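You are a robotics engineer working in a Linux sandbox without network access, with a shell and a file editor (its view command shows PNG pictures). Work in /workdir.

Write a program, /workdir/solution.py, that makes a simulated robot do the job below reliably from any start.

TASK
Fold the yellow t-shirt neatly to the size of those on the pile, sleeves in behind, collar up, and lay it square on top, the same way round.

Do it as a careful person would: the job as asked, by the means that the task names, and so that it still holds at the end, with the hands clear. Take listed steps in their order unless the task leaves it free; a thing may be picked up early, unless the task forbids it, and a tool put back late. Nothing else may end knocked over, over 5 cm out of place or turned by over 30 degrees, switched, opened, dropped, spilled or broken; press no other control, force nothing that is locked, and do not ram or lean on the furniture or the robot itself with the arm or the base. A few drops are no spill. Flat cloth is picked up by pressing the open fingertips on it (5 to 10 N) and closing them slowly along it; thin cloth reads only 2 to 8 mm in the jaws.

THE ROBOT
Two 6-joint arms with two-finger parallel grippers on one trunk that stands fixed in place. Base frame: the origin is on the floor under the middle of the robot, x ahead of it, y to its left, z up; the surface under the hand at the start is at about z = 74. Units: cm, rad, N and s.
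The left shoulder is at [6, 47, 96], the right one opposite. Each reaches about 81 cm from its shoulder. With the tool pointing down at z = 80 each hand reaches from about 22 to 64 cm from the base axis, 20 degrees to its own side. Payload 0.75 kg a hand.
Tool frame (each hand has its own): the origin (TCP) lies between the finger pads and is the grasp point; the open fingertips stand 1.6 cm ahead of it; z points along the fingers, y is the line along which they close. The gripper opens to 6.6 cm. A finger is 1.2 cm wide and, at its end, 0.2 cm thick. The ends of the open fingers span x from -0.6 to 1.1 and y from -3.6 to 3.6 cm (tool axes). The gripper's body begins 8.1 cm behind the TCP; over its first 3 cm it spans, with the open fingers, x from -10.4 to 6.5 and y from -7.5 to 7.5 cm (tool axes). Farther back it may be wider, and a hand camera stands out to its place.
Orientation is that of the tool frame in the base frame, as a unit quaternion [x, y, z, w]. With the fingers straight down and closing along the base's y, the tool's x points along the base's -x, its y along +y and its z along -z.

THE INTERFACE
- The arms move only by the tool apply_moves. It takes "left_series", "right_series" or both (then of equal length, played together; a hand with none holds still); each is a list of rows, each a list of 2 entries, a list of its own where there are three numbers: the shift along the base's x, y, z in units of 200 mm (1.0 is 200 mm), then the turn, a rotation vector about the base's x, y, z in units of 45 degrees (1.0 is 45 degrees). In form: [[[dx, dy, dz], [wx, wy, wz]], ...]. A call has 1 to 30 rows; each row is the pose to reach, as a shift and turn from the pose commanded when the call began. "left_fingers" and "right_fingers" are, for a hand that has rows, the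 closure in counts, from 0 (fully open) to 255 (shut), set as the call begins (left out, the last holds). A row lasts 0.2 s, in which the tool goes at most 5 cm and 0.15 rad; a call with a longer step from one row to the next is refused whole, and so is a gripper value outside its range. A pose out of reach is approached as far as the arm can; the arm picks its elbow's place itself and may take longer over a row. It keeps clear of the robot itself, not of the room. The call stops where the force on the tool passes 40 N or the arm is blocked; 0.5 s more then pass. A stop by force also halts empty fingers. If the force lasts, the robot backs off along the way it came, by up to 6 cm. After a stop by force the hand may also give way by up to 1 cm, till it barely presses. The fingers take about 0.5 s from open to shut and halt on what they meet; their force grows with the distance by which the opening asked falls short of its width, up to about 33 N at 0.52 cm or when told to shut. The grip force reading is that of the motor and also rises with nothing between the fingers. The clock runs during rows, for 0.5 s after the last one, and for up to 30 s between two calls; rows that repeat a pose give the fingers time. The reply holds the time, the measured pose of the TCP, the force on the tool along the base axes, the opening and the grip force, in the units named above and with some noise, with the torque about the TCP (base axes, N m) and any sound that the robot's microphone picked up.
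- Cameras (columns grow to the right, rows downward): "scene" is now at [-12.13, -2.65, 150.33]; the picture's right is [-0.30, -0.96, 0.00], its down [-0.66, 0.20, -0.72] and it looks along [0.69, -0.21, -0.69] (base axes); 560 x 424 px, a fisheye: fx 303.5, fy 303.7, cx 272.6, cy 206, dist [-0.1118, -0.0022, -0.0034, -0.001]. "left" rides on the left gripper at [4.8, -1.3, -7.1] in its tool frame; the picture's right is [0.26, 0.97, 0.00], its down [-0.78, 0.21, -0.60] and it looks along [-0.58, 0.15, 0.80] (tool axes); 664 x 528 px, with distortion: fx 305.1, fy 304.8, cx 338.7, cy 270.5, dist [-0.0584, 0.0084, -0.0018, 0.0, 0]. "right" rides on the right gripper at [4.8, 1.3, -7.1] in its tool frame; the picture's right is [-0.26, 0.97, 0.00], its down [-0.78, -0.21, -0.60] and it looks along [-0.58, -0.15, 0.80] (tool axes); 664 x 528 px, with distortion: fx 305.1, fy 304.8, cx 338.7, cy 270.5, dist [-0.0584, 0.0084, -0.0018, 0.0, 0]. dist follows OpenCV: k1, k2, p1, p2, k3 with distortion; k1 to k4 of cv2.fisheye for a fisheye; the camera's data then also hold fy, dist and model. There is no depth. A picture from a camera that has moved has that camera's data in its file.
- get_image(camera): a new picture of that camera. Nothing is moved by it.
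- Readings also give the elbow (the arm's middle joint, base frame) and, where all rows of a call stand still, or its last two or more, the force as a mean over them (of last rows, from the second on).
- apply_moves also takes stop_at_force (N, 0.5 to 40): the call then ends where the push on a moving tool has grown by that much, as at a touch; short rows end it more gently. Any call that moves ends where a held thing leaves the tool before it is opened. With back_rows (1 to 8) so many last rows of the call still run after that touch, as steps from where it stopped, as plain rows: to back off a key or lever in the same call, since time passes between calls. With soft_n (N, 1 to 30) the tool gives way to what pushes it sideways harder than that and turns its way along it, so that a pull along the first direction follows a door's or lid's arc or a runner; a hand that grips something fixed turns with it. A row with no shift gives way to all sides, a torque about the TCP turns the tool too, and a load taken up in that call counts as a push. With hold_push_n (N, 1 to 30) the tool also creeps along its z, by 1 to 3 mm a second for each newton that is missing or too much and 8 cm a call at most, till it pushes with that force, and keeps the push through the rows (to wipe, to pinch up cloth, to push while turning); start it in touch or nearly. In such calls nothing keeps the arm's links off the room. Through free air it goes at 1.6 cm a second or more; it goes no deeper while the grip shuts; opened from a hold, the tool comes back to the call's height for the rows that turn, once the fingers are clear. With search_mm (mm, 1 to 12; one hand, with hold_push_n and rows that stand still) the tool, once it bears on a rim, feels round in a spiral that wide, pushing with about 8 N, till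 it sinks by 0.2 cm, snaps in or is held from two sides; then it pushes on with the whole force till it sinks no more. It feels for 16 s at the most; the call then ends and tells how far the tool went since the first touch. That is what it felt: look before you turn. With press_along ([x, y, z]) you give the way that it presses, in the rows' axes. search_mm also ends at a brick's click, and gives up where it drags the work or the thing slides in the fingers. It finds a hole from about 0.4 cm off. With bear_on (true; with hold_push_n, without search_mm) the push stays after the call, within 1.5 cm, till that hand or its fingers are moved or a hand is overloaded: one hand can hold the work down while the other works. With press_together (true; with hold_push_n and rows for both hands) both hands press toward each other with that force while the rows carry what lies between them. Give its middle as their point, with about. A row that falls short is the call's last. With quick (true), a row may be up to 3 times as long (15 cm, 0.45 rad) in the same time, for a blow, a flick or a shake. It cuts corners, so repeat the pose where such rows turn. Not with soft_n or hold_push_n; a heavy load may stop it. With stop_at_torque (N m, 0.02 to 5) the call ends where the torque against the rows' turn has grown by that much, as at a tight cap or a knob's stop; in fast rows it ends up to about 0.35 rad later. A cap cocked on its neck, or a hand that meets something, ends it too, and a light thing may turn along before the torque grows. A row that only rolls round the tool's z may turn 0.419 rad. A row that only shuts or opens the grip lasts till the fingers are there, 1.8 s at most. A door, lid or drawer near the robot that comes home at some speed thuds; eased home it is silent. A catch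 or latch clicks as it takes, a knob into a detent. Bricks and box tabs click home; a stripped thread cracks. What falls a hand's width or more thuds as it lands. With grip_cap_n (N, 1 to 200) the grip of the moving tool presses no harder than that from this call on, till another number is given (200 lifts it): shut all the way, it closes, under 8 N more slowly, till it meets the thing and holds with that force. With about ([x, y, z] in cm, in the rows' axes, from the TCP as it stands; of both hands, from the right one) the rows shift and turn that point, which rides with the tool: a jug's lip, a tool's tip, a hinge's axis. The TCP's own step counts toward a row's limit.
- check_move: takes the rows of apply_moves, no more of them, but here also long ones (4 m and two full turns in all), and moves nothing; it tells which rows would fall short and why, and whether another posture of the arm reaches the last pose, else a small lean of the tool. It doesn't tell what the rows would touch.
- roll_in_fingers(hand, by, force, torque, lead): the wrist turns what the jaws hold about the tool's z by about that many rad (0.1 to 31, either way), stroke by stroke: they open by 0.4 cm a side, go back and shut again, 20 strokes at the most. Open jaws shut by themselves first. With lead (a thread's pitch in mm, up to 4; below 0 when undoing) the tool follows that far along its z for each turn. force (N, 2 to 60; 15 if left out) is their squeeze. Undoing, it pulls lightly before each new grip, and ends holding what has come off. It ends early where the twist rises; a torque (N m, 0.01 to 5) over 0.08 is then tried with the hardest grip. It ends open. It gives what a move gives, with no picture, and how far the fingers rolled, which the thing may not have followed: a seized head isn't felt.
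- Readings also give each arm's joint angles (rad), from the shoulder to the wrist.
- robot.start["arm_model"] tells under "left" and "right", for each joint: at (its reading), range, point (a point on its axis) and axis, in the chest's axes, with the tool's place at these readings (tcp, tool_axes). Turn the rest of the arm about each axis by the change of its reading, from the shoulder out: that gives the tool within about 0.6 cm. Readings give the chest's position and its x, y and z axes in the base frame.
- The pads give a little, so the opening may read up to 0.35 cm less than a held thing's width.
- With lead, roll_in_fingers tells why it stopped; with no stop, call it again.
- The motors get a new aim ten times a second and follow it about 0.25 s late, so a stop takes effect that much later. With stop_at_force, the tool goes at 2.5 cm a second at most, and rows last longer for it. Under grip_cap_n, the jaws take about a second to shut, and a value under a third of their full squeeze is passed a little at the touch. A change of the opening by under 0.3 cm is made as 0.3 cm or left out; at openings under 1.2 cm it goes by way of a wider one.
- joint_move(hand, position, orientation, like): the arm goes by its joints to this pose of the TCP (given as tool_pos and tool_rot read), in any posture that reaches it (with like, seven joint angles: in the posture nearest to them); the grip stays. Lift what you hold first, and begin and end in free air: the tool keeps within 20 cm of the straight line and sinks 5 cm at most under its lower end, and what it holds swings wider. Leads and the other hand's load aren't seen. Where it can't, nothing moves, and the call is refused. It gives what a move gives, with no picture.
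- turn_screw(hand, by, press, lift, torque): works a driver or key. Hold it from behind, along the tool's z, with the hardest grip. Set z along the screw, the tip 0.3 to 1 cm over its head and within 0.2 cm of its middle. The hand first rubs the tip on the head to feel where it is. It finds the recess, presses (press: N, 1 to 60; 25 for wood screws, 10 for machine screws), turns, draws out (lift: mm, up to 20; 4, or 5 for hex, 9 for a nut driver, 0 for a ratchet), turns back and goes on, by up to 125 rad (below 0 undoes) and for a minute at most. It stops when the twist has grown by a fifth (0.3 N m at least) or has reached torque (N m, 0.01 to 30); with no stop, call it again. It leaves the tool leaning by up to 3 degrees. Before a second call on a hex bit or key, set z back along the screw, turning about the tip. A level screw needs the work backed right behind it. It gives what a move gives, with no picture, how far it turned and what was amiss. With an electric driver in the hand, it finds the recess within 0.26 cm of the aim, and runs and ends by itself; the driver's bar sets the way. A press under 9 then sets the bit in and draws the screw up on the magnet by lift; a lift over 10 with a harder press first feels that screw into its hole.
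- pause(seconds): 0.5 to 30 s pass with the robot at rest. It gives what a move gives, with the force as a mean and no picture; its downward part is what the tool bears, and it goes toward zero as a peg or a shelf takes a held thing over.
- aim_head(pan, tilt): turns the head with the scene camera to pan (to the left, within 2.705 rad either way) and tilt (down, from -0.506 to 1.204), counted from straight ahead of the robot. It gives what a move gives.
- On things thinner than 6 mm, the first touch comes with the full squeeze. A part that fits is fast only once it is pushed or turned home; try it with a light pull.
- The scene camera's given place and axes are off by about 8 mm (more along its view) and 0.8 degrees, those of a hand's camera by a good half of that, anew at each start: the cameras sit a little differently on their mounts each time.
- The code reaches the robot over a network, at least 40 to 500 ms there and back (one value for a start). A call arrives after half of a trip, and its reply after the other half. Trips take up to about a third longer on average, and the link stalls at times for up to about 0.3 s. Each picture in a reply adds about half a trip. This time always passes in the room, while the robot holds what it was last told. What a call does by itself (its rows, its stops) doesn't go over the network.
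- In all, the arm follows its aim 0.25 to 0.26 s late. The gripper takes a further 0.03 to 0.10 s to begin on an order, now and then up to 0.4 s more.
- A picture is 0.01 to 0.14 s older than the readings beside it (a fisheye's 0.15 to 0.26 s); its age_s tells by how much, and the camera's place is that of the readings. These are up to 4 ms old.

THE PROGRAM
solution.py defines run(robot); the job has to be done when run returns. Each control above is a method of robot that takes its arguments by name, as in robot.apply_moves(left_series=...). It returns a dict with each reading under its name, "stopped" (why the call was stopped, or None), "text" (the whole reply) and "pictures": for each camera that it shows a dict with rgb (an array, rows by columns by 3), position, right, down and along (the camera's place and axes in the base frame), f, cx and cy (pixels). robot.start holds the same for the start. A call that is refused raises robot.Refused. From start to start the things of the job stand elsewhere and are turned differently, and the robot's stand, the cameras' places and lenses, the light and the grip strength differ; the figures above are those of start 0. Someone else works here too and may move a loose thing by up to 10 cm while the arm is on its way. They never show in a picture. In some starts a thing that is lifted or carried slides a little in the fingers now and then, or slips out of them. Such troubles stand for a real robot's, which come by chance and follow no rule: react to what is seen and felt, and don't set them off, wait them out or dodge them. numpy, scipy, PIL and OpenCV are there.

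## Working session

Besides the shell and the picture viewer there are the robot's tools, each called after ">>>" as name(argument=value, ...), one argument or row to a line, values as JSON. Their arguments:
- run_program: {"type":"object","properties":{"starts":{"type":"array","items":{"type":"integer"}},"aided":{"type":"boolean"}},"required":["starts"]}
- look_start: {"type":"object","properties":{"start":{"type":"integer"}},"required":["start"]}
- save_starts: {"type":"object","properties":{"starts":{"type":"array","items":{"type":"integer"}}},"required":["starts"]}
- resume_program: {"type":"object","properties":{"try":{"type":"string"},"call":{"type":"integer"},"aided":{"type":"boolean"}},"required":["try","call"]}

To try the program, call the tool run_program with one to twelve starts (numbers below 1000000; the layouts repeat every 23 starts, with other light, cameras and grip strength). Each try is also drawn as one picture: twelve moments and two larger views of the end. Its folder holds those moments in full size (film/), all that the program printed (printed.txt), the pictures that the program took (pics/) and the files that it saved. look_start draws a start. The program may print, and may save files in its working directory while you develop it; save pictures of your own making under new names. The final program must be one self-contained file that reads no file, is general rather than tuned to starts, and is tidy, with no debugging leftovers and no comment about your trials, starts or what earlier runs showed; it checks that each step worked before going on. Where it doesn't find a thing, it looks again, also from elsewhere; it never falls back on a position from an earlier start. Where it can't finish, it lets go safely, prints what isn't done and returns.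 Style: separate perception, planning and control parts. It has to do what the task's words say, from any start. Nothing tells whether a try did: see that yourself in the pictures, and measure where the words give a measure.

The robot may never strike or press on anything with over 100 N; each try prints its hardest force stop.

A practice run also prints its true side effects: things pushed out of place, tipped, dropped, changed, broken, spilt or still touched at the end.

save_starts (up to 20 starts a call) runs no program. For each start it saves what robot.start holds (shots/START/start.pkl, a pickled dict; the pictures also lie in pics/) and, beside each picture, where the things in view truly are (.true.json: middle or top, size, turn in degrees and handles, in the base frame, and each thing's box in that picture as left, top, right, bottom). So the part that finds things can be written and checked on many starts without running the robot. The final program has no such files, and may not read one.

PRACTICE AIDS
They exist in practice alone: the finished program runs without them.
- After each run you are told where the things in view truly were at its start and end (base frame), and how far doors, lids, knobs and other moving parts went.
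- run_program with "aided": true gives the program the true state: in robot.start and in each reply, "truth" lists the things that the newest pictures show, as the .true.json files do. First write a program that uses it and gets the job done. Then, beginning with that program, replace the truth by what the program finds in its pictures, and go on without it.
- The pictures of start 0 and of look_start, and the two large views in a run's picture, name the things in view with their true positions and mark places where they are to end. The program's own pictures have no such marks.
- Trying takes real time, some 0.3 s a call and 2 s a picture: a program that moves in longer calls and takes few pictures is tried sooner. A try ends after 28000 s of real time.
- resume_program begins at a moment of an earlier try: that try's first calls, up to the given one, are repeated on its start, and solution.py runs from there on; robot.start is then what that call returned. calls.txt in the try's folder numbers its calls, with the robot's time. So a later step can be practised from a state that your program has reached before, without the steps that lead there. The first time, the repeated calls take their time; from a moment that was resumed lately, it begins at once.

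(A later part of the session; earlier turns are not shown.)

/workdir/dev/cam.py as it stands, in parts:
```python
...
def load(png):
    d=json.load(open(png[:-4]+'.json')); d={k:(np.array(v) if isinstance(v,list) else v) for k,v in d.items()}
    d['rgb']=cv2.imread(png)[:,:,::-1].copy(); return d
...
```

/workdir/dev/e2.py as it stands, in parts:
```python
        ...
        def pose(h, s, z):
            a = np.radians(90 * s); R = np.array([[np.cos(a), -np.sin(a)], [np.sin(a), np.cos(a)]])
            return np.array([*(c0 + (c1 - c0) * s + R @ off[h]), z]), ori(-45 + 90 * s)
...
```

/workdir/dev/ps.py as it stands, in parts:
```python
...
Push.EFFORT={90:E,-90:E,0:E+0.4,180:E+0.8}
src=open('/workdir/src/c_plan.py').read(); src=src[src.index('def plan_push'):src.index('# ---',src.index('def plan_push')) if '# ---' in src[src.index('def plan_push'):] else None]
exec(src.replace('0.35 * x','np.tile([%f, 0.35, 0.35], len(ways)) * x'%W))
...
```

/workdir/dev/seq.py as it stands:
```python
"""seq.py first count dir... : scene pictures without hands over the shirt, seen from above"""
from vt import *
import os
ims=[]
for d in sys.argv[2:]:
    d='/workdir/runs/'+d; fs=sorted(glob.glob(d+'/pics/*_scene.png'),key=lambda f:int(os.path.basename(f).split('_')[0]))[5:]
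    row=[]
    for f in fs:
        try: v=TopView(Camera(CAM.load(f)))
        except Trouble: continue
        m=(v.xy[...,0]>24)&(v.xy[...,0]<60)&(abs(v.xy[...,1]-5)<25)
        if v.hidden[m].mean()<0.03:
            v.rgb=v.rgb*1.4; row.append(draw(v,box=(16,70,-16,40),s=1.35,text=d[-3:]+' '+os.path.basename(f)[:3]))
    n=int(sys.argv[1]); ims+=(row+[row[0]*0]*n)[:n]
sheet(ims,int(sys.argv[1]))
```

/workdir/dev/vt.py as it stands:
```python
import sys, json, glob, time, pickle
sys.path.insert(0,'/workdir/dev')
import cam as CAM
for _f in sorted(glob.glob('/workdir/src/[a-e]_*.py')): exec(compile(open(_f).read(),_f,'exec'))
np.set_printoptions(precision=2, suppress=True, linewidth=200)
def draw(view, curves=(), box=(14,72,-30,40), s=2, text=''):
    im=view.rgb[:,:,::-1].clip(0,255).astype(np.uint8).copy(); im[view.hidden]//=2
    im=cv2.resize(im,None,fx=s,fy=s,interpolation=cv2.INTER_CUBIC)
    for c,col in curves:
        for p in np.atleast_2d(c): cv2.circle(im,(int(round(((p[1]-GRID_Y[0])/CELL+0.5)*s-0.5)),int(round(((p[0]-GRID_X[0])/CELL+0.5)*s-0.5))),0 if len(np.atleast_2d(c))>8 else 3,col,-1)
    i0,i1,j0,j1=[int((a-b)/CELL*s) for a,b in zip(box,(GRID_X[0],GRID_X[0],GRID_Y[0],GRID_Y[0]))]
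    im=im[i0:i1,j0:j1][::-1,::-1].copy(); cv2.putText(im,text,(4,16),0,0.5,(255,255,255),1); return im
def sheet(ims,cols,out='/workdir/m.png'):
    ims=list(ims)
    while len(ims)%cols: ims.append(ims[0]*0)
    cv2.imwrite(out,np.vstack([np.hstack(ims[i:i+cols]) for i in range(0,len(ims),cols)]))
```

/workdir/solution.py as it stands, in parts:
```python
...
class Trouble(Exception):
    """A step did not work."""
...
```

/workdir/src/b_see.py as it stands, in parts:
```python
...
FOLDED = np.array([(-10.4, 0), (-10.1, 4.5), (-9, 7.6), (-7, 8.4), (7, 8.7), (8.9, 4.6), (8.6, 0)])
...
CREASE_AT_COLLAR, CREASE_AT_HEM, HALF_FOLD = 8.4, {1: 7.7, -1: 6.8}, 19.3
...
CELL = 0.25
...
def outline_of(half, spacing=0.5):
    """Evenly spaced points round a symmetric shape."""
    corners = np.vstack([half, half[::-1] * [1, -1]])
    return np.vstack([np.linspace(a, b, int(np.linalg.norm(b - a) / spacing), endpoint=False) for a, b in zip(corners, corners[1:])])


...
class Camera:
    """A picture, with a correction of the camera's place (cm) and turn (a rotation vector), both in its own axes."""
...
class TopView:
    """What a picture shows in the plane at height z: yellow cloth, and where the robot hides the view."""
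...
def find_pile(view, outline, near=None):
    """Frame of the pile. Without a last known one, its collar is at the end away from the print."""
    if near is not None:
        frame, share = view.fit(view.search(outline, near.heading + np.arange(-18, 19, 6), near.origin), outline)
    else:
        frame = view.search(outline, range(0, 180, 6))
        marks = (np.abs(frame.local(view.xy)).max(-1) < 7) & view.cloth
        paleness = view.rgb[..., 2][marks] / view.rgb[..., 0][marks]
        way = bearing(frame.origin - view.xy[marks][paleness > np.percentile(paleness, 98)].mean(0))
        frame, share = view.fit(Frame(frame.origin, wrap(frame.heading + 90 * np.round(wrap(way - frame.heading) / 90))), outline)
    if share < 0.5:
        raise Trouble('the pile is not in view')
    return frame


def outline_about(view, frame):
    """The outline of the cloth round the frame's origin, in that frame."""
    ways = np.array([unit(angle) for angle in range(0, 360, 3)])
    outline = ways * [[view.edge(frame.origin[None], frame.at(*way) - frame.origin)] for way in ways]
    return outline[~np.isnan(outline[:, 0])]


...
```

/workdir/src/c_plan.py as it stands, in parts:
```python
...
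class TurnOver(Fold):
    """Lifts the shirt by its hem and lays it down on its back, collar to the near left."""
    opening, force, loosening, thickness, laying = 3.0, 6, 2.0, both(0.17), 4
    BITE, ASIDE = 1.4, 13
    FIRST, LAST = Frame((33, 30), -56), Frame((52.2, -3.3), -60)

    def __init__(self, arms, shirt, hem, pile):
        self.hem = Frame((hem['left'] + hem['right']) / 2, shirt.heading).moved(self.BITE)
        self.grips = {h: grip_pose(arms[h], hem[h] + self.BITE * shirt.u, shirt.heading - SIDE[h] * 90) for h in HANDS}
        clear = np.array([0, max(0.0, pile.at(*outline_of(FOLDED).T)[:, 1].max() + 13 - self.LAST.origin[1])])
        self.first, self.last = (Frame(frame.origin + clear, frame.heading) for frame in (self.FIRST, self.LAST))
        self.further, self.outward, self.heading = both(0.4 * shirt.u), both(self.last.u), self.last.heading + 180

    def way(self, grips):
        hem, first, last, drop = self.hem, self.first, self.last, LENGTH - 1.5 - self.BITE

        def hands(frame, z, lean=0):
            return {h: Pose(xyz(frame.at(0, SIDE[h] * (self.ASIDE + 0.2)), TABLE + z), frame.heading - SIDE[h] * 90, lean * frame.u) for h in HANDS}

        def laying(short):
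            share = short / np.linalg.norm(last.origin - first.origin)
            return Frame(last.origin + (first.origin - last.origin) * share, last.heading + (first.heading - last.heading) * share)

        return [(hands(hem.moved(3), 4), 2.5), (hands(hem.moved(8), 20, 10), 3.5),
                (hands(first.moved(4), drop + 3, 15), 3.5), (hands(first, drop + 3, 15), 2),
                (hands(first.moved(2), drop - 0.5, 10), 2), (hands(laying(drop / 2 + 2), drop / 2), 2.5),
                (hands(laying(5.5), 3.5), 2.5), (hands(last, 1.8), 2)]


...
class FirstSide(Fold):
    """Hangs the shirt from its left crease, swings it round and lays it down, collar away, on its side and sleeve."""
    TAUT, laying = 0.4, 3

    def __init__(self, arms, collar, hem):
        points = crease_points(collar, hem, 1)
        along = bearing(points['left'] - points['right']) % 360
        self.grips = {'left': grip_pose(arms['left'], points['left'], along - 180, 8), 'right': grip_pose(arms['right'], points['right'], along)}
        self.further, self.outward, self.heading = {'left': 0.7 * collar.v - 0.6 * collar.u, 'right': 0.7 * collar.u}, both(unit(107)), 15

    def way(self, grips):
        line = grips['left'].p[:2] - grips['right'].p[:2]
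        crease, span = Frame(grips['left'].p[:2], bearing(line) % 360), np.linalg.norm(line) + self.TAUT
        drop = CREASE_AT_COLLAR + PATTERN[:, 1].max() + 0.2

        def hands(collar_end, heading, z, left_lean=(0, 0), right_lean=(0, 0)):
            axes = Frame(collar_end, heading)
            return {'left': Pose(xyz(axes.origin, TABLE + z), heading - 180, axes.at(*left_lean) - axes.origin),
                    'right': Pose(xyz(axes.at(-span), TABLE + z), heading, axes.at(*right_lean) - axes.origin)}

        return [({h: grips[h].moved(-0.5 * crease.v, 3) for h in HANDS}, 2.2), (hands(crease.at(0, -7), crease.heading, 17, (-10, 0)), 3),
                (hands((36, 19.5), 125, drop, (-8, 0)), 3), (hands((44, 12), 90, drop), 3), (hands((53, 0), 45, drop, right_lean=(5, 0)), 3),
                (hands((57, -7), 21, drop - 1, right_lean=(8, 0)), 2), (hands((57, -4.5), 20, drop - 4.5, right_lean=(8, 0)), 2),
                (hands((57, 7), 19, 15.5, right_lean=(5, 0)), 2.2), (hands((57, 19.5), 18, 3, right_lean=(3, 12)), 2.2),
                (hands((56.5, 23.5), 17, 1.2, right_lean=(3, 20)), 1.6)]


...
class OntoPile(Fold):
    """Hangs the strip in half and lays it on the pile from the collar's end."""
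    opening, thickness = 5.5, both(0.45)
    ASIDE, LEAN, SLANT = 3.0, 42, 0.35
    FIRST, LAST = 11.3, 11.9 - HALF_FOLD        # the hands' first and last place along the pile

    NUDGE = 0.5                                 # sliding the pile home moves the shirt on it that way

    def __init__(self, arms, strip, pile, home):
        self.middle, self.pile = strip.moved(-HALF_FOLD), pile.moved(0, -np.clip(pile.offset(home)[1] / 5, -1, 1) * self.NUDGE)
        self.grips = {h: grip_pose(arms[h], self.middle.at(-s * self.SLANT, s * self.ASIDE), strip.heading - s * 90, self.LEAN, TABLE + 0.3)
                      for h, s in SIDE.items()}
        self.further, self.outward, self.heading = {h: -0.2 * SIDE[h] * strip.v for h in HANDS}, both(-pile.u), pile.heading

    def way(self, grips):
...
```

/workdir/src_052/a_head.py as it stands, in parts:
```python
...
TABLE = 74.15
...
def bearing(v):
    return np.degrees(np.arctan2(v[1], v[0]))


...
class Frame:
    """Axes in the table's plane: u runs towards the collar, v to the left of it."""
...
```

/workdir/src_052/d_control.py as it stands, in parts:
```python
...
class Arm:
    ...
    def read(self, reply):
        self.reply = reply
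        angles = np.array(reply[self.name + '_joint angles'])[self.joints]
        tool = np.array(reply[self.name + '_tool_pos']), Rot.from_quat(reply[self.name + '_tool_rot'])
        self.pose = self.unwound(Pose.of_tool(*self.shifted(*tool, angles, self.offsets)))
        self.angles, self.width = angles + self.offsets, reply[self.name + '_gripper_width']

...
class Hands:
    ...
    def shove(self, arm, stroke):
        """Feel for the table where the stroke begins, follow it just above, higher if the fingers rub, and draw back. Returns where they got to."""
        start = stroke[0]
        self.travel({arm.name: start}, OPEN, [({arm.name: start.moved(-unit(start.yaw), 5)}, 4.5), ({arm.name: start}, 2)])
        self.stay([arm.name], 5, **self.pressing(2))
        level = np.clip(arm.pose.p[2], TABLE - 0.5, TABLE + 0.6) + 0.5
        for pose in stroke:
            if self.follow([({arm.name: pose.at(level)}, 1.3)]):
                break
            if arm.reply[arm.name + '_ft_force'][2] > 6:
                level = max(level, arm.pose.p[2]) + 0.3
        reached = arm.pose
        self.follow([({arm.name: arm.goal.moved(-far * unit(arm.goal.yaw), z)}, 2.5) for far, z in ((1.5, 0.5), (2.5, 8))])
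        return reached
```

```bash
cd /workdir; cp -r src src_053; python - <<'EOF'
p='src/d_control.py'; s=open(p).read()
s=s.replace("""            if arm.reply[arm.name + '_ft_force'][2] > 6:
                level = max(level, arm.pose.p[2]) + 0.3
""","""            level = max(level, min(arm.pose.p[2], TABLE + 0.95))
            if arm.reply[arm.name + '_ft_force'][2] > 6:
                level = max(level, arm.pose.p[2]) + 0.3
""")
s=s.replace("follow it just above, higher if the fingers rub, and draw back.","follow it just above, higher where the fingers ride or rub, and draw back.")
open(p,'w').write(s)
p='src/c_plan.py'; s=open(p).read()
s=s.replace("""    TAUT, laying = 0.4, 3
""","""    laying = 3
    SPAN, TAUT = 30.5, 0.4      # between the grips on a smooth shirt; wrinkles that shorten it are drawn out
""")
s=s.replace("""        crease, span = Frame(grips['left'].p[:2], bearing(line) % 360), np.linalg.norm(line) + self.TAUT
""","""        crease, span = Frame(grips['left'].p[:2], bearing(line) % 360), np.linalg.norm(line)
        span += self.TAUT + np.clip(0.6 * (self.SPAN - span), 0, 1.5)
""")
open(p,'w').write(s)
EOF
python - <<'EOF'
import pickle
for s in (546,548,541):
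    d=pickle.load(open(f'/workdir/runs/053_start{s}/close.pkl','rb')); print(d['things'][0]); 
print(d['things'][1][0])
EOF
```

```text
{'name': 'yellow t-shirt', 'centre': [31.5, -30.8, 79.5], 'corners': [[23.7, -22.6, 79.4], [21.9, -37.2, 80.3], [38.1, -41.9, 78.8], [40.8, -21.4, 77.7]], 'top_z': 82.0, 'own_corners': [[38.3, -27.8, 78.5], [37.7, -35.4, 78.5], [38.5, -30.0, 79.1], [38.8, -31.5, 78.2]], 'lies_open': 0.3, 'neck': [41.8, -32.9, 78.2]}
{'name': 'yellow t-shirt', 'centre': [33.1, -44.4, 79.4], 'corners': [[42.2, -35.7, 78.1], [23.5, -38.6, 80.6], [24.1, -51.5, 79.8], [44.3, -51.5, 79.1]], 'top_z': 82.2, 'own_corners': [[40.3, -39.8, 78.4], [39.1, -51.4, 78.6], [40.0, -38.8, 79.8], [39.4, -48.6, 78.7]], 'lies_open': 0.29, 'neck': [43.8, -44.0, 78.0]}
{'name': 'yellow t-shirt', 'centre': [34.4, -44.9, 79.6], 'corners': [[44.2, -36.3, 78.9], [25.0, -38.2, 79.9], [26.8, -53.2, 81.2], [43.5, -53.8, 79.2]], 'top_z': 81.8, 'own_corners': [[40.0, -40.4, 78.5], [40.9, -49.5, 78.4], [40.3, -42.4, 80.3], [39.8, -45.3, 78.4]], 'lies_open': 0.29, 'neck': [45.1, -44.0, 78.2]}
{'name': 'folded yellow t-shirt', 'centre': [35.2, -45.0, 77.0], 'size': [18.0, 19.9, 2.0], 'yaw': -88.0, 'tilt': 0, 'foot_top_z': [76.0, 78.1]}
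```

View /workdir/runs/053_start546/film.png

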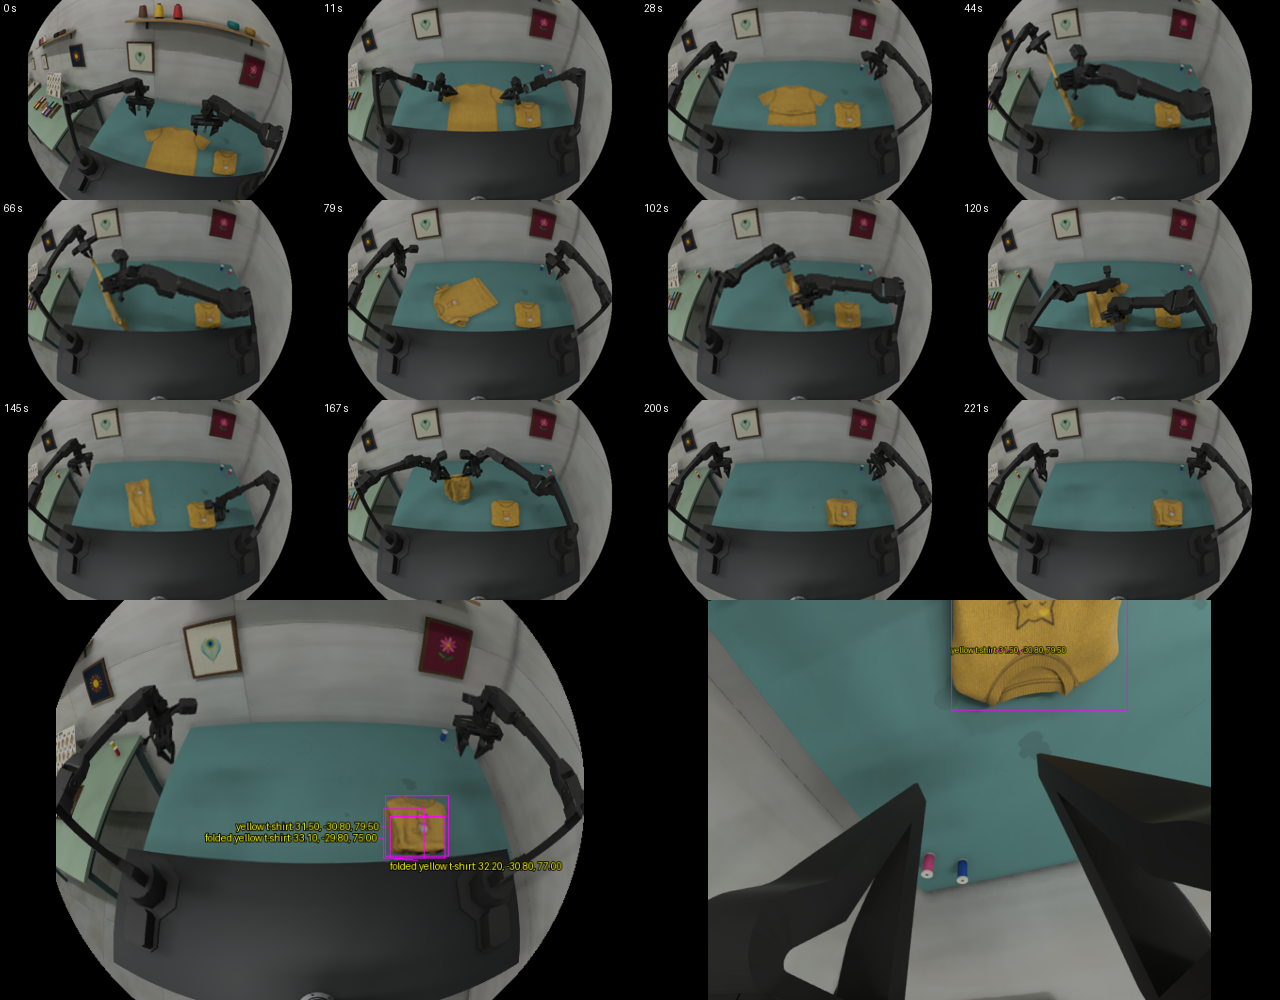

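```bash
cd /workdir; python - <<'EOF'
p='src/b_see.py'; s=open(p).read()
s=s.replace("""        paleness = view.rgb[..., 2][marks] / view.rgb[..., 0][marks]
""","""        if marks.sum() * CELL ** 2 < 100:
            raise Trouble('the pile is not in view')
        paleness = view.rgb[..., 2][marks] / view.rgb[..., 0][marks]
""")
s=s.replace("""    return outline[~np.isnan(outline[:, 0])]
""","""    seen = ~np.isnan(outline[:, 0])
    if seen.mean() < 0.4:
        raise Trouble('the pile is not in view')
    return outline[seen]
""")
open(p,'w').write(s)
p='src/c_plan.py'; s=open(p).read()
s=s.replace("""    ASIDE, LEAN, SLANT = 3.0, 42, 0.35
    FIRST, LAST = 11.3, 11.9 - HALF_FOLD        # the hands' first and last place along the pile

    NUDGE""","""    ASIDE, LEAN = 3.0, 42                       # the hands lean apart, to pinch this near the middle line
    SLANT = 0.35                                # of the fold, against the hem's swing to the right
    FIRST, LAST = 11.3, 11.9 - HALF_FOLD        # the hands' first and last place along the pile
    NUDGE""")
open(p,'w').write(s)
EOF
cat src/[a-e]_*.py > solution.py; python -m pyflakes solution.py 2>&1 | head; cd dev; python dry.py w0.py 0 7 2>&1 | tail -12 | cut -c1-250; python - <<'EOF'
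exec(open("vt.py").read())
C=pickle.load(open('calib.pkl','rb'))
import os
for d in sorted(glob.glob('/workdir/runs/053_*')):
    fs=sorted(glob.glob(d+'/pics/*_scene.png'),key=lambda f:int(os.path.basename(f).split('_')[0]))
    v=TopView(Camera(CAM.load(fs[5]),np.load(d+'/corr.npy')),TABLE+3.3); p=find_pile(v,outline_of(FOLDED)); print(d[-3:],p.origin,round(p.heading),end=' | ')
EOF
```

```text
python3.13: No module named pyflakes
7
  calib t=9 cpu=0.1 ljoint:28,1 lmount:14.9 lreach:7.1 llean:-65 lq5:52 rjoint:28,1 rmount:14.9 rreach:7.1 rlean:-65 rq5:52
    grips [(array([31.1, 10.5]), -90, array([0., 0.])), (array([ 31.1, -12.5]), 90, array([0., 0.]))]
  draw t=23 cpu=0.1 ljoint:33,1 lmount:6.2 lreach:12.1 llean:-65 lq5:47 rjoint:33,5 rmount:6.2 rreach:13.6 rlean:-65 rq5:45
    grips [(array([26., 12.]), -90, array([0., 0.])), (array([ 26., -14.]), 90, array([0., 0.]))]
  flip t=54 cpu=0.2 ljoint:0,1 lmount:1.1 lreach:1.2 llean:-47 lq5:24 rjoint:22,1 rmount:1.1 rreach:1.2 rlean:-64 rq5:39
    grips [(array([29.6, 20. ]), -57, array([ 4., -7.])), (array([46. , -5.5]), 123, array([-1.,  2.]))]
  A t=88 cpu=0.3 ljoint:11,1 lmount:3.5 lreach:1.2 llean:-61 lq5:24 rjoint:5,1 rmount:2.9 rreach:1.2 rlean:-33 rq5:54
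    grips [(array([58.8,  9.1]), 14, array([37.,  9.])), (array([29. ,  3.3]), 194, array([6., 1.]))]
  B t=113 cpu=0.2 ljoint:2,1 lmount:19.6 lreach:1.2 llean:-38 lq5:41 rjoint:11,1 rmount:5.3 rreach:1.2 rlean:-21 rq5:57
    grips [(array([42.7, 15.8]), -78, array([  9., -41.])), (array([44.6, 10.1]), 92, array([-2., 46.]))]
  half t=144 cpu=0.2 ljoint:13,1 lmount:4.4 lreach:1.2 llean:-66 lq5:27 rjoint:4,1 rmount:2.8 rreach:1.2 rlean:-46 rq5:33
540 [ 31.24 -26.12] 12 | 541 [ 35.14 -45.34] 0 | 542 [ 39.26 -27.56] -9 | 543 [ 37.36 -38.18] -10 | 544 [ 34.32 -36.97] -18 | 545 [ 37.61 -36.75] -3 | 546 [ 31.42 -30.43] -6 | 547 [ 42.27 -41.24] 15 | 548 [ 35.   -44.39] -6 | 549 [ 46.67 -47.23] -2 | 550 [ 35.01 -27.13] -10 | 559 [ 28.84 -30.78] 0 | 
```

>>> run_program(
  starts=[551,552,553,554,555,556,557,558,560,561,562,582],
)

```text
start 551: the program ran to its end; ended at 212 s after 125 calls; force stops 0; side effects: none; picture: runs/054_start551/film.png
truly, at the start (base frame, cm): yellow t-shirt middle [50.6, -11.0, 74.2], its own corners (two of the hem, then the upper outer ends) [[30.1, -26.1, 74.2], [30.1, 4.1, 74.3], [60.7, 12.0, 74.3], [60.7, -34.0, 74.3]], the middle of its top edge [68.6, -11.0, 74.2], 100% lying open; folded yellow t-shirt middle [49.2, -47.7, 77.0], turned -78.0 degrees; folded yellow t-shirt middle [49.9, -47.9, 75.0], turned -80.0 degrees
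truly, at the end (base frame, cm): yellow t-shirt middle [47.5, -47.7, 79.5], its own corners (two of the hem, then the upper outer ends) [[53.3, -41.5, 78.9], [54.9, -50.9, 78.8], [54.0, -43.8, 78.5], [53.3, -48.1, 78.4]], the middle of its top edge [57.9, -44.8, 78.1], 30% lying open; folded yellow t-shirt middle [48.2, -47.4, 77.0], turned -74.0 degrees; folded yellow t-shirt middle [48.5, -46.0, 75.0], turned -72.0 degrees

start 552: the program ran to its end; ended at 247 s after 126 calls; force stops 0; side effects: none; picture: runs/054_start552/film.png
truly, at the start (base frame, cm): yellow t-shirt middle [50.6, -11.0, 74.2], its own corners (two of the hem, then the upper outer ends) [[30.1, -26.1, 74.2], [30.1, 4.1, 74.3], [60.7, 12.0, 74.3], [60.7, -34.0, 74.3]], the middle of its top edge [68.6, -11.0, 74.2], 100% lying open; folded yellow t-shirt middle [45.3, -44.9, 77.0], turned -90.0 degrees; folded yellow t-shirt middle [45.9, -45.5, 75.0], turned -93.0 degrees
truly, at the end (base frame, cm): yellow t-shirt middle [43.0, -44.7, 79.5], its own corners (two of the hem, then the upper outer ends) [[49.0, -39.7, 79.7], [49.7, -49.5, 78.9], [48.7, -45.5, 78.5], [48.2, -44.4, 78.6]], the middle of its top edge [53.7, -44.8, 78.3], 30% lying open; folded yellow t-shirt middle [44.2, -44.7, 77.0], turned -89.0 degrees; folded yellow t-shirt middle [44.7, -43.2, 75.0], turned -85.0 degrees

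start 553: the program ran to its end; ended at 236 s after 139 calls; force stops 0; side effects: none; picture: runs/054_start553/film.png
truly, at the start (base frame, cm): yellow t-shirt middle [40.6, -6.0, 74.2], its own corners (two of the hem, then the upper outer ends) [[20.1, -21.1, 74.2], [20.1, 9.1, 74.3], [50.7, 17.0, 74.3], [50.7, -29.0, 74.3]], the middle of its top edge [58.6, -6.0, 74.2], 100% lying open; folded yellow t-shirt middle [33.6, -38.9, 77.0], turned -92.0 degrees; folded yellow t-shirt middle [34.1, -39.6, 75.0], turned -95.0 degrees
truly, at the end (base frame, cm): yellow t-shirt middle [31.0, -38.8, 79.5], its own corners (two of the hem, then the upper outer ends) [[37.7, -33.0, 79.4], [35.3, -44.5, 79.0], [38.5, -36.3, 78.4], [34.6, -40.9, 78.8]], the middle of its top edge [41.5, -39.0, 78.2], 29% lying open; folded yellow t-shirt middle [32.2, -38.6, 77.0], turned -92.0 degrees; folded yellow t-shirt middle [32.9, -38.0, 75.0], turned -92.0 degrees

start 554: the program ran to its end; ended at 191 s after 109 calls; force stops 0; side effects: none; picture: runs/054_start554/film.png
truly, at the start (base frame, cm): yellow t-shirt middle [50.6, 9.0, 74.2], its own corners (two of the hem, then the upper outer ends) [[30.1, -6.1, 74.2], [30.1, 24.1, 74.3], [60.7, 32.0, 74.3], [60.7, -14.0, 74.3]], the middle of its top edge [68.6, 9.0, 74.2], 100% lying open; folded yellow t-shirt middle [44.1, -27.0, 77.0], turned -72.0 degrees; folded yellow t-shirt middle [44.8, -27.1, 75.0], turned -74.0 degrees
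truly, at the end (base frame, cm): yellow t-shirt middle [43.4, -28.0, 79.5], its own corners (two of the hem, then the upper outer ends) [[48.8, -21.7, 78.3], [49.2, -29.4, 79.2], [47.5, -22.0, 79.8], [51.6, -26.4, 78.3]], the middle of its top edge [52.8, -24.3, 78.2], 28% lying open; folded yellow t-shirt middle [44.7, -28.4, 77.0], turned -69.0 degrees; folded yellow t-shirt middle [44.7, -27.0, 75.0], turned -68.0 degrees

start 555: the program ran to its end; ended at 217 s after 121 calls; force stops 0; side effects: none; picture: runs/054_start555/film.png
truly, at the start (base frame, cm): yellow t-shirt middle [45.6, -6.0, 74.2], its own corners (two of the hem, then the upper outer ends) [[25.1, -21.1, 74.2], [25.1, 9.1, 74.3], [55.7, 17.0, 74.3], [55.7, -29.0, 74.3]], the middle of its top edge [63.6, -6.0, 74.2], 100% lying open; folded yellow t-shirt middle [41.4, -41.6, 77.0], turned -72.0 degrees; folded yellow t-shirt middle [42.2, -41.7, 75.0], turned -75.0 degrees
truly, at the end (base frame, cm): yellow t-shirt middle [39.5, -40.9, 79.4], its own corners (two of the hem, then the upper outer ends) [[44.5, -35.0, 78.4], [47.7, -44.7, 78.8], [45.0, -34.9, 79.6], [46.4, -41.9, 78.3]], the middle of its top edge [49.8, -38.0, 78.2], 28% lying open; folded yellow t-shirt middle [40.6, -41.2, 77.0], turned -73.0 degrees; folded yellow t-shirt middle [40.8, -40.0, 75.0], turned -74.0 degrees

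start 556: the program ran to its end; ended at 207 s after 122 calls; force stops 0; side effects: none; picture: runs/054_start556/film.png
truly, at the start (base frame, cm): yellow t-shirt middle [45.6, -6.0, 74.2], its own corners (two of the hem, then the upper outer ends) [[25.1, -21.1, 74.2], [25.1, 9.1, 74.3], [55.7, 17.0, 74.3], [55.7, -29.0, 74.3]], the middle of its top edge [63.6, -6.0, 74.2], 100% lying open; folded yellow t-shirt middle [35.7, -41.7, 77.0], turned -95.0 degrees; folded yellow t-shirt middle [36.2, -42.4, 75.0], turned -97.0 degrees
truly, at the end (base frame, cm): yellow t-shirt middle [34.1, -41.6, 79.2], its own corners (two of the hem, then the upper outer ends) [[40.9, -35.1, 78.5], [39.0, -52.0, 79.2], [39.6, -43.0, 78.4], [39.6, -41.0, 78.6]], the middle of its top edge [45.2, -42.2, 77.4], 34% lying open; folded yellow t-shirt middle [34.6, -41.8, 77.0], turned -96.0 degrees; folded yellow t-shirt middle [35.7, -40.7, 75.0], turned -92.0 degrees

start 557: the program ran to its end; ended at 181 s after 99 calls; force stops 0; side effects: none; picture: runs/054_start557/film.png
truly, at the start (base frame, cm): yellow t-shirt middle [45.6, 9.0, 74.2], its own corners (two of the hem, then the upper outer ends) [[25.1, -6.1, 74.2], [25.1, 24.1, 74.3], [55.7, 32.0, 74.3], [55.7, -14.0, 74.3]], the middle of its top edge [63.6, 9.0, 74.2], 100% lying open; folded yellow t-shirt middle [39.4, -26.5, 77.0], turned -60.0 degrees; folded yellow t-shirt middle [40.1, -26.8, 75.0], turned -63.0 degrees
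truly, at the end (base frame, cm): yellow t-shirt middle [38.7, -27.5, 79.6], its own corners (two of the hem, then the upper outer ends) [[43.2, -20.9, 79.0], [45.2, -29.3, 78.6], [45.4, -25.3, 78.8], [43.9, -24.7, 78.2]], the middle of its top edge [48.8, -24.7, 78.2], 30% lying open; folded yellow t-shirt middle [39.6, -27.8, 77.0], turned -69.0 degrees; folded yellow t-shirt middle [39.7, -26.5, 75.0], turned -67.0 degrees

start 558: the program ran to its end; ended at 196 s after 102 calls; force stops 0; side effects: none; picture: runs/054_start558/film.png
truly, at the start (base frame, cm): yellow t-shirt middle [45.6, 4.0, 74.2], its own corners (two of the hem, then the upper outer ends) [[25.1, -11.1, 74.2], [25.1, 19.1, 74.3], [55.7, 27.0, 74.3], [55.7, -19.0, 74.3]], the middle of its top edge [63.6, 4.0, 74.2], 100% lying open; folded yellow t-shirt middle [36.8, -29.3, 77.0], turned -95.0 degrees; folded yellow t-shirt middle [37.2, -30.0, 75.0], turned -98.0 degrees
truly, at the end (base frame, cm): yellow t-shirt middle [35.7, -30.9, 79.4], its own corners (two of the hem, then the upper outer ends) [[42.8, -29.0, 78.6], [41.9, -36.8, 78.8], [43.0, -28.3, 79.3], [41.2, -33.6, 78.4]], the middle of its top edge [46.1, -32.7, 78.0], 29% lying open; folded yellow t-shirt middle [36.1, -30.6, 77.0], turned -97.0 degrees; folded yellow t-shirt middle [36.8, -29.9, 75.0], turned -96.0 degrees

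start 560: the program ran to its end; ended at 187 s after 108 calls; force stops 0; side effects: none; picture: runs/054_start560/film.png
truly, at the start (base frame, cm): yellow t-shirt middle [50.5, 13.2, 74.2], its own corners (two of the hem, then the upper outer ends) [[30.0, -1.9, 74.2], [29.9, 28.2, 74.2], [60.5, 36.3, 74.3], [60.7, -9.8, 74.3]], the middle of its top edge [68.5, 13.3, 74.2], 100% lying open; folded yellow t-shirt middle [49.7, -25.7, 77.0], turned -83.0 degrees; folded yellow t-shirt middle [50.4, -26.0, 75.0], turned -86.0 degrees
truly, at the end (base frame, cm): yellow t-shirt middle [48.5, -28.2, 79.3], its own corners (two of the hem, then the upper outer ends) [[55.1, -23.1, 78.7], [53.7, -34.0, 78.9], [56.0, -25.6, 79.2], [55.2, -29.3, 78.2]], the middle of its top edge [59.3, -27.4, 77.4], 32% lying open; folded yellow t-shirt middle [48.7, -27.3, 77.0], turned -85.0 degrees; folded yellow t-shirt middle [49.3, -26.2, 75.0], turned -85.0 degrees

start 561: the program ran to its end; ended at 275 s after 155 calls; force stops 0; side effects: none; picture: runs/054_start561/film.png
truly, at the start (base frame, cm): yellow t-shirt middle [45.6, 4.0, 74.2], its own corners (two of the hem, then the upper outer ends) [[25.1, -11.1, 74.2], [25.1, 19.1, 74.3], [55.7, 27.0, 74.3], [55.7, -19.0, 74.3]], the middle of its top edge [63.6, 4.0, 74.2], 100% lying open; folded yellow t-shirt middle [39.4, -30.7, 77.0], turned -120.0 degrees; folded yellow t-shirt middle [39.0, -31.4, 75.0], turned -122.0 degrees
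truly, at the end (base frame, cm): yellow t-shirt middle [36.8, -30.6, 79.5], its own corners (two of the hem, then the upper outer ends) [[44.4, -28.7, 79.7], [40.6, -37.7, 78.6], [42.8, -31.0, 79.4], [41.9, -34.2, 78.2]], the middle of its top edge [45.5, -36.9, 77.9], 30% lying open; folded yellow t-shirt middle [37.2, -30.8, 77.0], turned -117.0 degrees; folded yellow t-shirt middle [36.6, -31.8, 75.0], turned -116.0 degrees

start 562: the program ran to its end; ended at 230 s after 139 calls; force stops 0; side effects: none; picture: runs/054_start562/film.png
truly, at the start (base frame, cm): yellow t-shirt middle [41.4, 14.4, 74.2], its own corners (two of the hem, then the upper outer ends) [[20.1, 0.5, 74.2], [21.8, 30.5, 74.2], [52.8, 36.8, 74.3], [50.2, -9.2, 74.3]], the middle of its top edge [59.4, 13.4, 74.2], 100% lying open; folded yellow t-shirt middle [34.7, -26.8, 77.0], turned -81.0 degrees; folded yellow t-shirt middle [35.4, -27.0, 75.0], turned -83.0 degrees
truly, at the end (base frame, cm): yellow t-shirt middle [33.0, -28.8, 79.4], its own corners (two of the hem, then the upper outer ends) [[38.3, -23.1, 78.6], [37.9, -34.1, 78.3], [41.3, -28.8, 78.2], [36.8, -29.3, 78.4]], the middle of its top edge [44.1, -26.6, 77.4], 32% lying open; folded yellow t-shirt middle [33.7, -28.4, 77.0], turned -83.0 degrees; folded yellow t-shirt middle [34.0, -27.3, 75.0], turned -82.0 degrees

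start 582: the program ran to its end; ended at 272 s after 154 calls; force stops 0; side effects: none; picture: runs/054_start582/film.png
truly, at the start (base frame, cm): yellow t-shirt middle [40.6, -1.0, 74.2], its own corners (two of the hem, then the upper outer ends) [[20.1, -16.1, 74.2], [20.1, 14.1, 74.3], [50.7, 22.0, 74.3], [50.7, -24.0, 74.3]], the middle of its top edge [58.6, -1.0, 74.2], 100% lying open; folded yellow t-shirt middle [28.9, -31.0, 77.0], turned -90.0 degrees; folded yellow t-shirt middle [29.5, -31.7, 75.0], turned -93.0 degrees
truly, at the end (base frame, cm): yellow t-shirt middle [29.9, -31.2, 79.4], its own corners (two of the hem, then the upper outer ends) [[37.1, -26.9, 78.8], [34.4, -34.0, 79.2], [36.8, -28.9, 79.6], [34.6, -32.0, 78.9]], the middle of its top edge [40.5, -31.4, 78.2], 30% lying open; folded yellow t-shirt middle [31.6, -31.2, 77.0], turned -93.0 degrees; folded yellow t-shirt middle [31.8, -30.5, 75.0], turned -93.0 degrees
```

```bash
cd /workdir; cp -r src src_054; cat dev/fin.py; python dev/fin.py 054; head runs/054_*/printed.txt | grep -v '^$' | grep -v '==>'
```

```text
"""fin.py run [cols] : the last hand-camera picture of clean runs, seen from above, collar up"""
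from vt import *
import os
def last(d,z=79.65,S=11,R=14):
    f=sorted(glob.glob(d+'/pics/*_right.png'),key=lambda f:int(os.path.basename(f).split('_')[0]))[-1]
    pic=CAM.load(f); cam=Camera(pic); view=TopView(cam,z)
    lab,n=ndimage.label(view.cloth); view.cloth=lab==np.argmax([0]+[np.sum((lab==i)&(np.linalg.norm(view.xy-cam.place[:2],axis=-1)<25)) for i in range(1,n+1)])
    near=Frame(view.xy[view.cloth].mean(0),bearing(np.array(pic['down'])[:2]))
    m=cv2.minAreaRect(np.float32(view.xy[view.cloth])); a=wrap(4*(m[2]-near.heading))/4
    fr=Frame(m[0],near.heading+a)
    u,v=np.meshgrid(np.arange(R,-R,-1/S),np.arange(R,-R,-1/S),indexing='ij')
    im=cam.colours(cam.pixel(np.dstack([fr.at(u,v),np.full(u.shape,z)])))[:,:,::-1]
    im=np.clip(im*(210/np.percentile(im.max(-1),98)),0,255).astype(np.uint8).copy()
    g=lambda q:(int((R-q[1])*S),int((R-q[0])*S))
    cv2.rectangle(im,g((9.95,9)),g((-9.95,-9)),(255,255,255),1)
    cv2.putText(im,d.split('start')[1],(4,16),0,0.6,(255,255,255),1)
    return im
ds=sorted(glob.glob(f'/workdir/runs/{sys.argv[1]}_start*'),key=lambda d:int(d.split('start')[1]))
sheet([last(d) for d in ds],int(sys.argv[2]) if len(sys.argv)>2 else 4)
```

View /workdir/m.png

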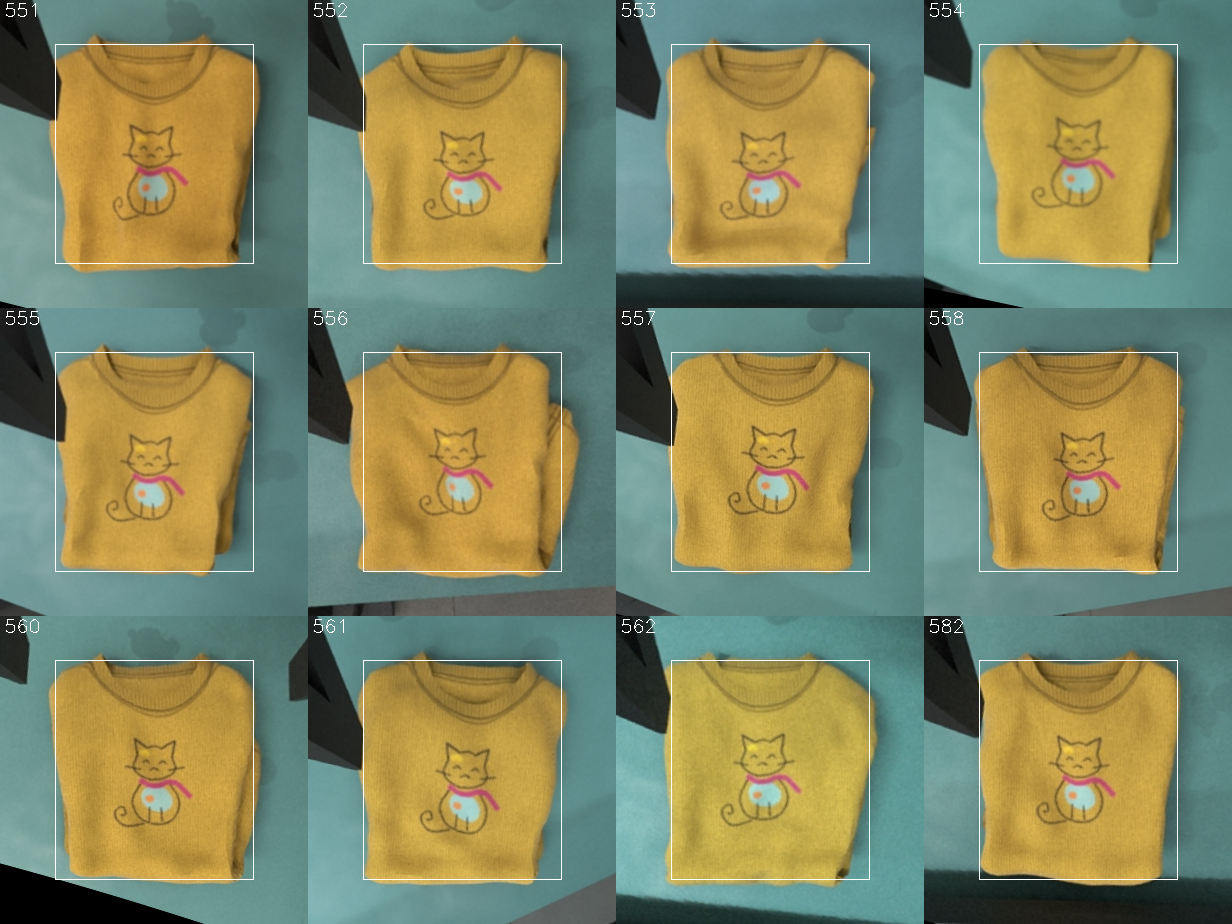

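```bash
cd /workdir; python dev/seq.py 5 054_start556 054_start562 054_start560 054_start553; cd dev; python fs.py 054 2>&1 | head -20; cd ..; python dev/seq.py 5 054_start556 054_start562 054_start560 054_start553; awk '{printf "%s:%s%s ", $1, $2, ($4=="get_image"?"*":"")}' runs/054_start556/calls.txt
```

```text
/workdir/runs/054_start551 list index out of range
054_start552 one [22.3 22.4 22.7 31.5] strip w [15.1 15.  15.7 16.2 17.1] mid [-0.4 -0.2]
054_start553 one [21.8 22.3 22.4 30.6] strip w [15.  15.1 15.  15.4 16.2] mid [-0.4  0.1]
054_start554 one [20.3 21.  20.8 28.7] strip w [13.4 13.8 13.6 13.5 14.1] mid [-0.2  0. ]
054_start555 one [22.  21.3 20.5 29.5] strip w [15.2 14.6 14.4 14.2 14.8] mid [-0.2  0.1]
054_start556 one [21.9 22.6 22.4 30.2] strip w [16.1 16.6 17.1 17.  17.2] mid [-0.4 -0.1]
054_start557 one [20.8 21.5 21.9 30.2] strip w [14.1 15.5 16.  16.1 17.3] mid [0.1 0.2]
054_start558 one [23.  22.6 22.5 30.5] strip w [14.4 15.3 15.3 15.3 16. ] mid [-0.1 -0.2]
054_start560 one [22.7 22.6 22.2 30.5] strip w [15.  15.6 15.6 15.7 16.5] mid [-0.5  0. ]
054_start561 one [20.8 21.9 22.2 31. ] strip w [14.9 15.6 15.9 16.3 17.4] mid [-0.   0.2]
054_start562 one [21.7 21.5 21.5 29.3] strip w [13.9 15.6 16.4 16.8 18.4] mid [-0.2 -0.1]
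054_start582 one [22.3 22.7 23.  31.6] strip w [14.2 15.9 16.6 17.1 18.3] mid [-0.8  0. ]
1:1.3 2:4.7 3:4.8* 4:6.8 5:6.9* 6:8.6 7:8.6* 8:10.9 9:11.0* 10:13.9 11:13.9* 12:17.5 13:17.6* 14:19.3 15:21.1 16:22.3 17:24.0 18:28.6 19:31.0 20:33.6 21:36.4 22:39.0 23:40.4 24:40.5* 25:41.9 26:43.5 27:47.4 28:47.4* 29:51.8 30:51.9* 31:54.0 32:55.8 33:56.8 34:58.6 35:60.6 36:62.6 37:65.7 38:68.0 39:70.3 40:72.5 41:74.9 42:76.3 43:76.4* 44:77.8 45:79.5 46:84.7 47:85.9 48:86.0* 49:91.0 50:91.0* 51:93.3 52:95.1 53:96.4 54:99.1 55:100.3 56:101.8 57:103.3 58:104.6 59:106.3 60:110.3 61:110.4* 62:113.5 63:115.1 64:115.9 65:117.0 66:118.2 67:119.4 68:120.6 69:121.8 70:123.0 71:124.6 72:126.4 73:126.5* 74:129.4 75:131.0 76:131.8 77:132.8 78:134.2 79:135.4 80:137.0 81:139.0 82:139.1* 83:142.1 84:142.2* 85:146.6 86:146.7* 87:148.3 88:150.1 89:151.6 90:154.0 91:156.0 92:158.2 93:159.5 94:161.5 95:163.6 96:164.9 97:166.5 98:171.8 99:173.2 100:173.4* 101:177.1 102:178.7 103:179.5 104:180.5 105:182.0 106:183.4 107:184.8 108:186.3 109:187.9 110:190.1 111:190.2* 112:193.5 113:195.1 114:195.9 115:196.9 116:198.1 117:199.3 118:200.9 119:202.9 120:203.0* 121:206.5 122:206.5* 
```

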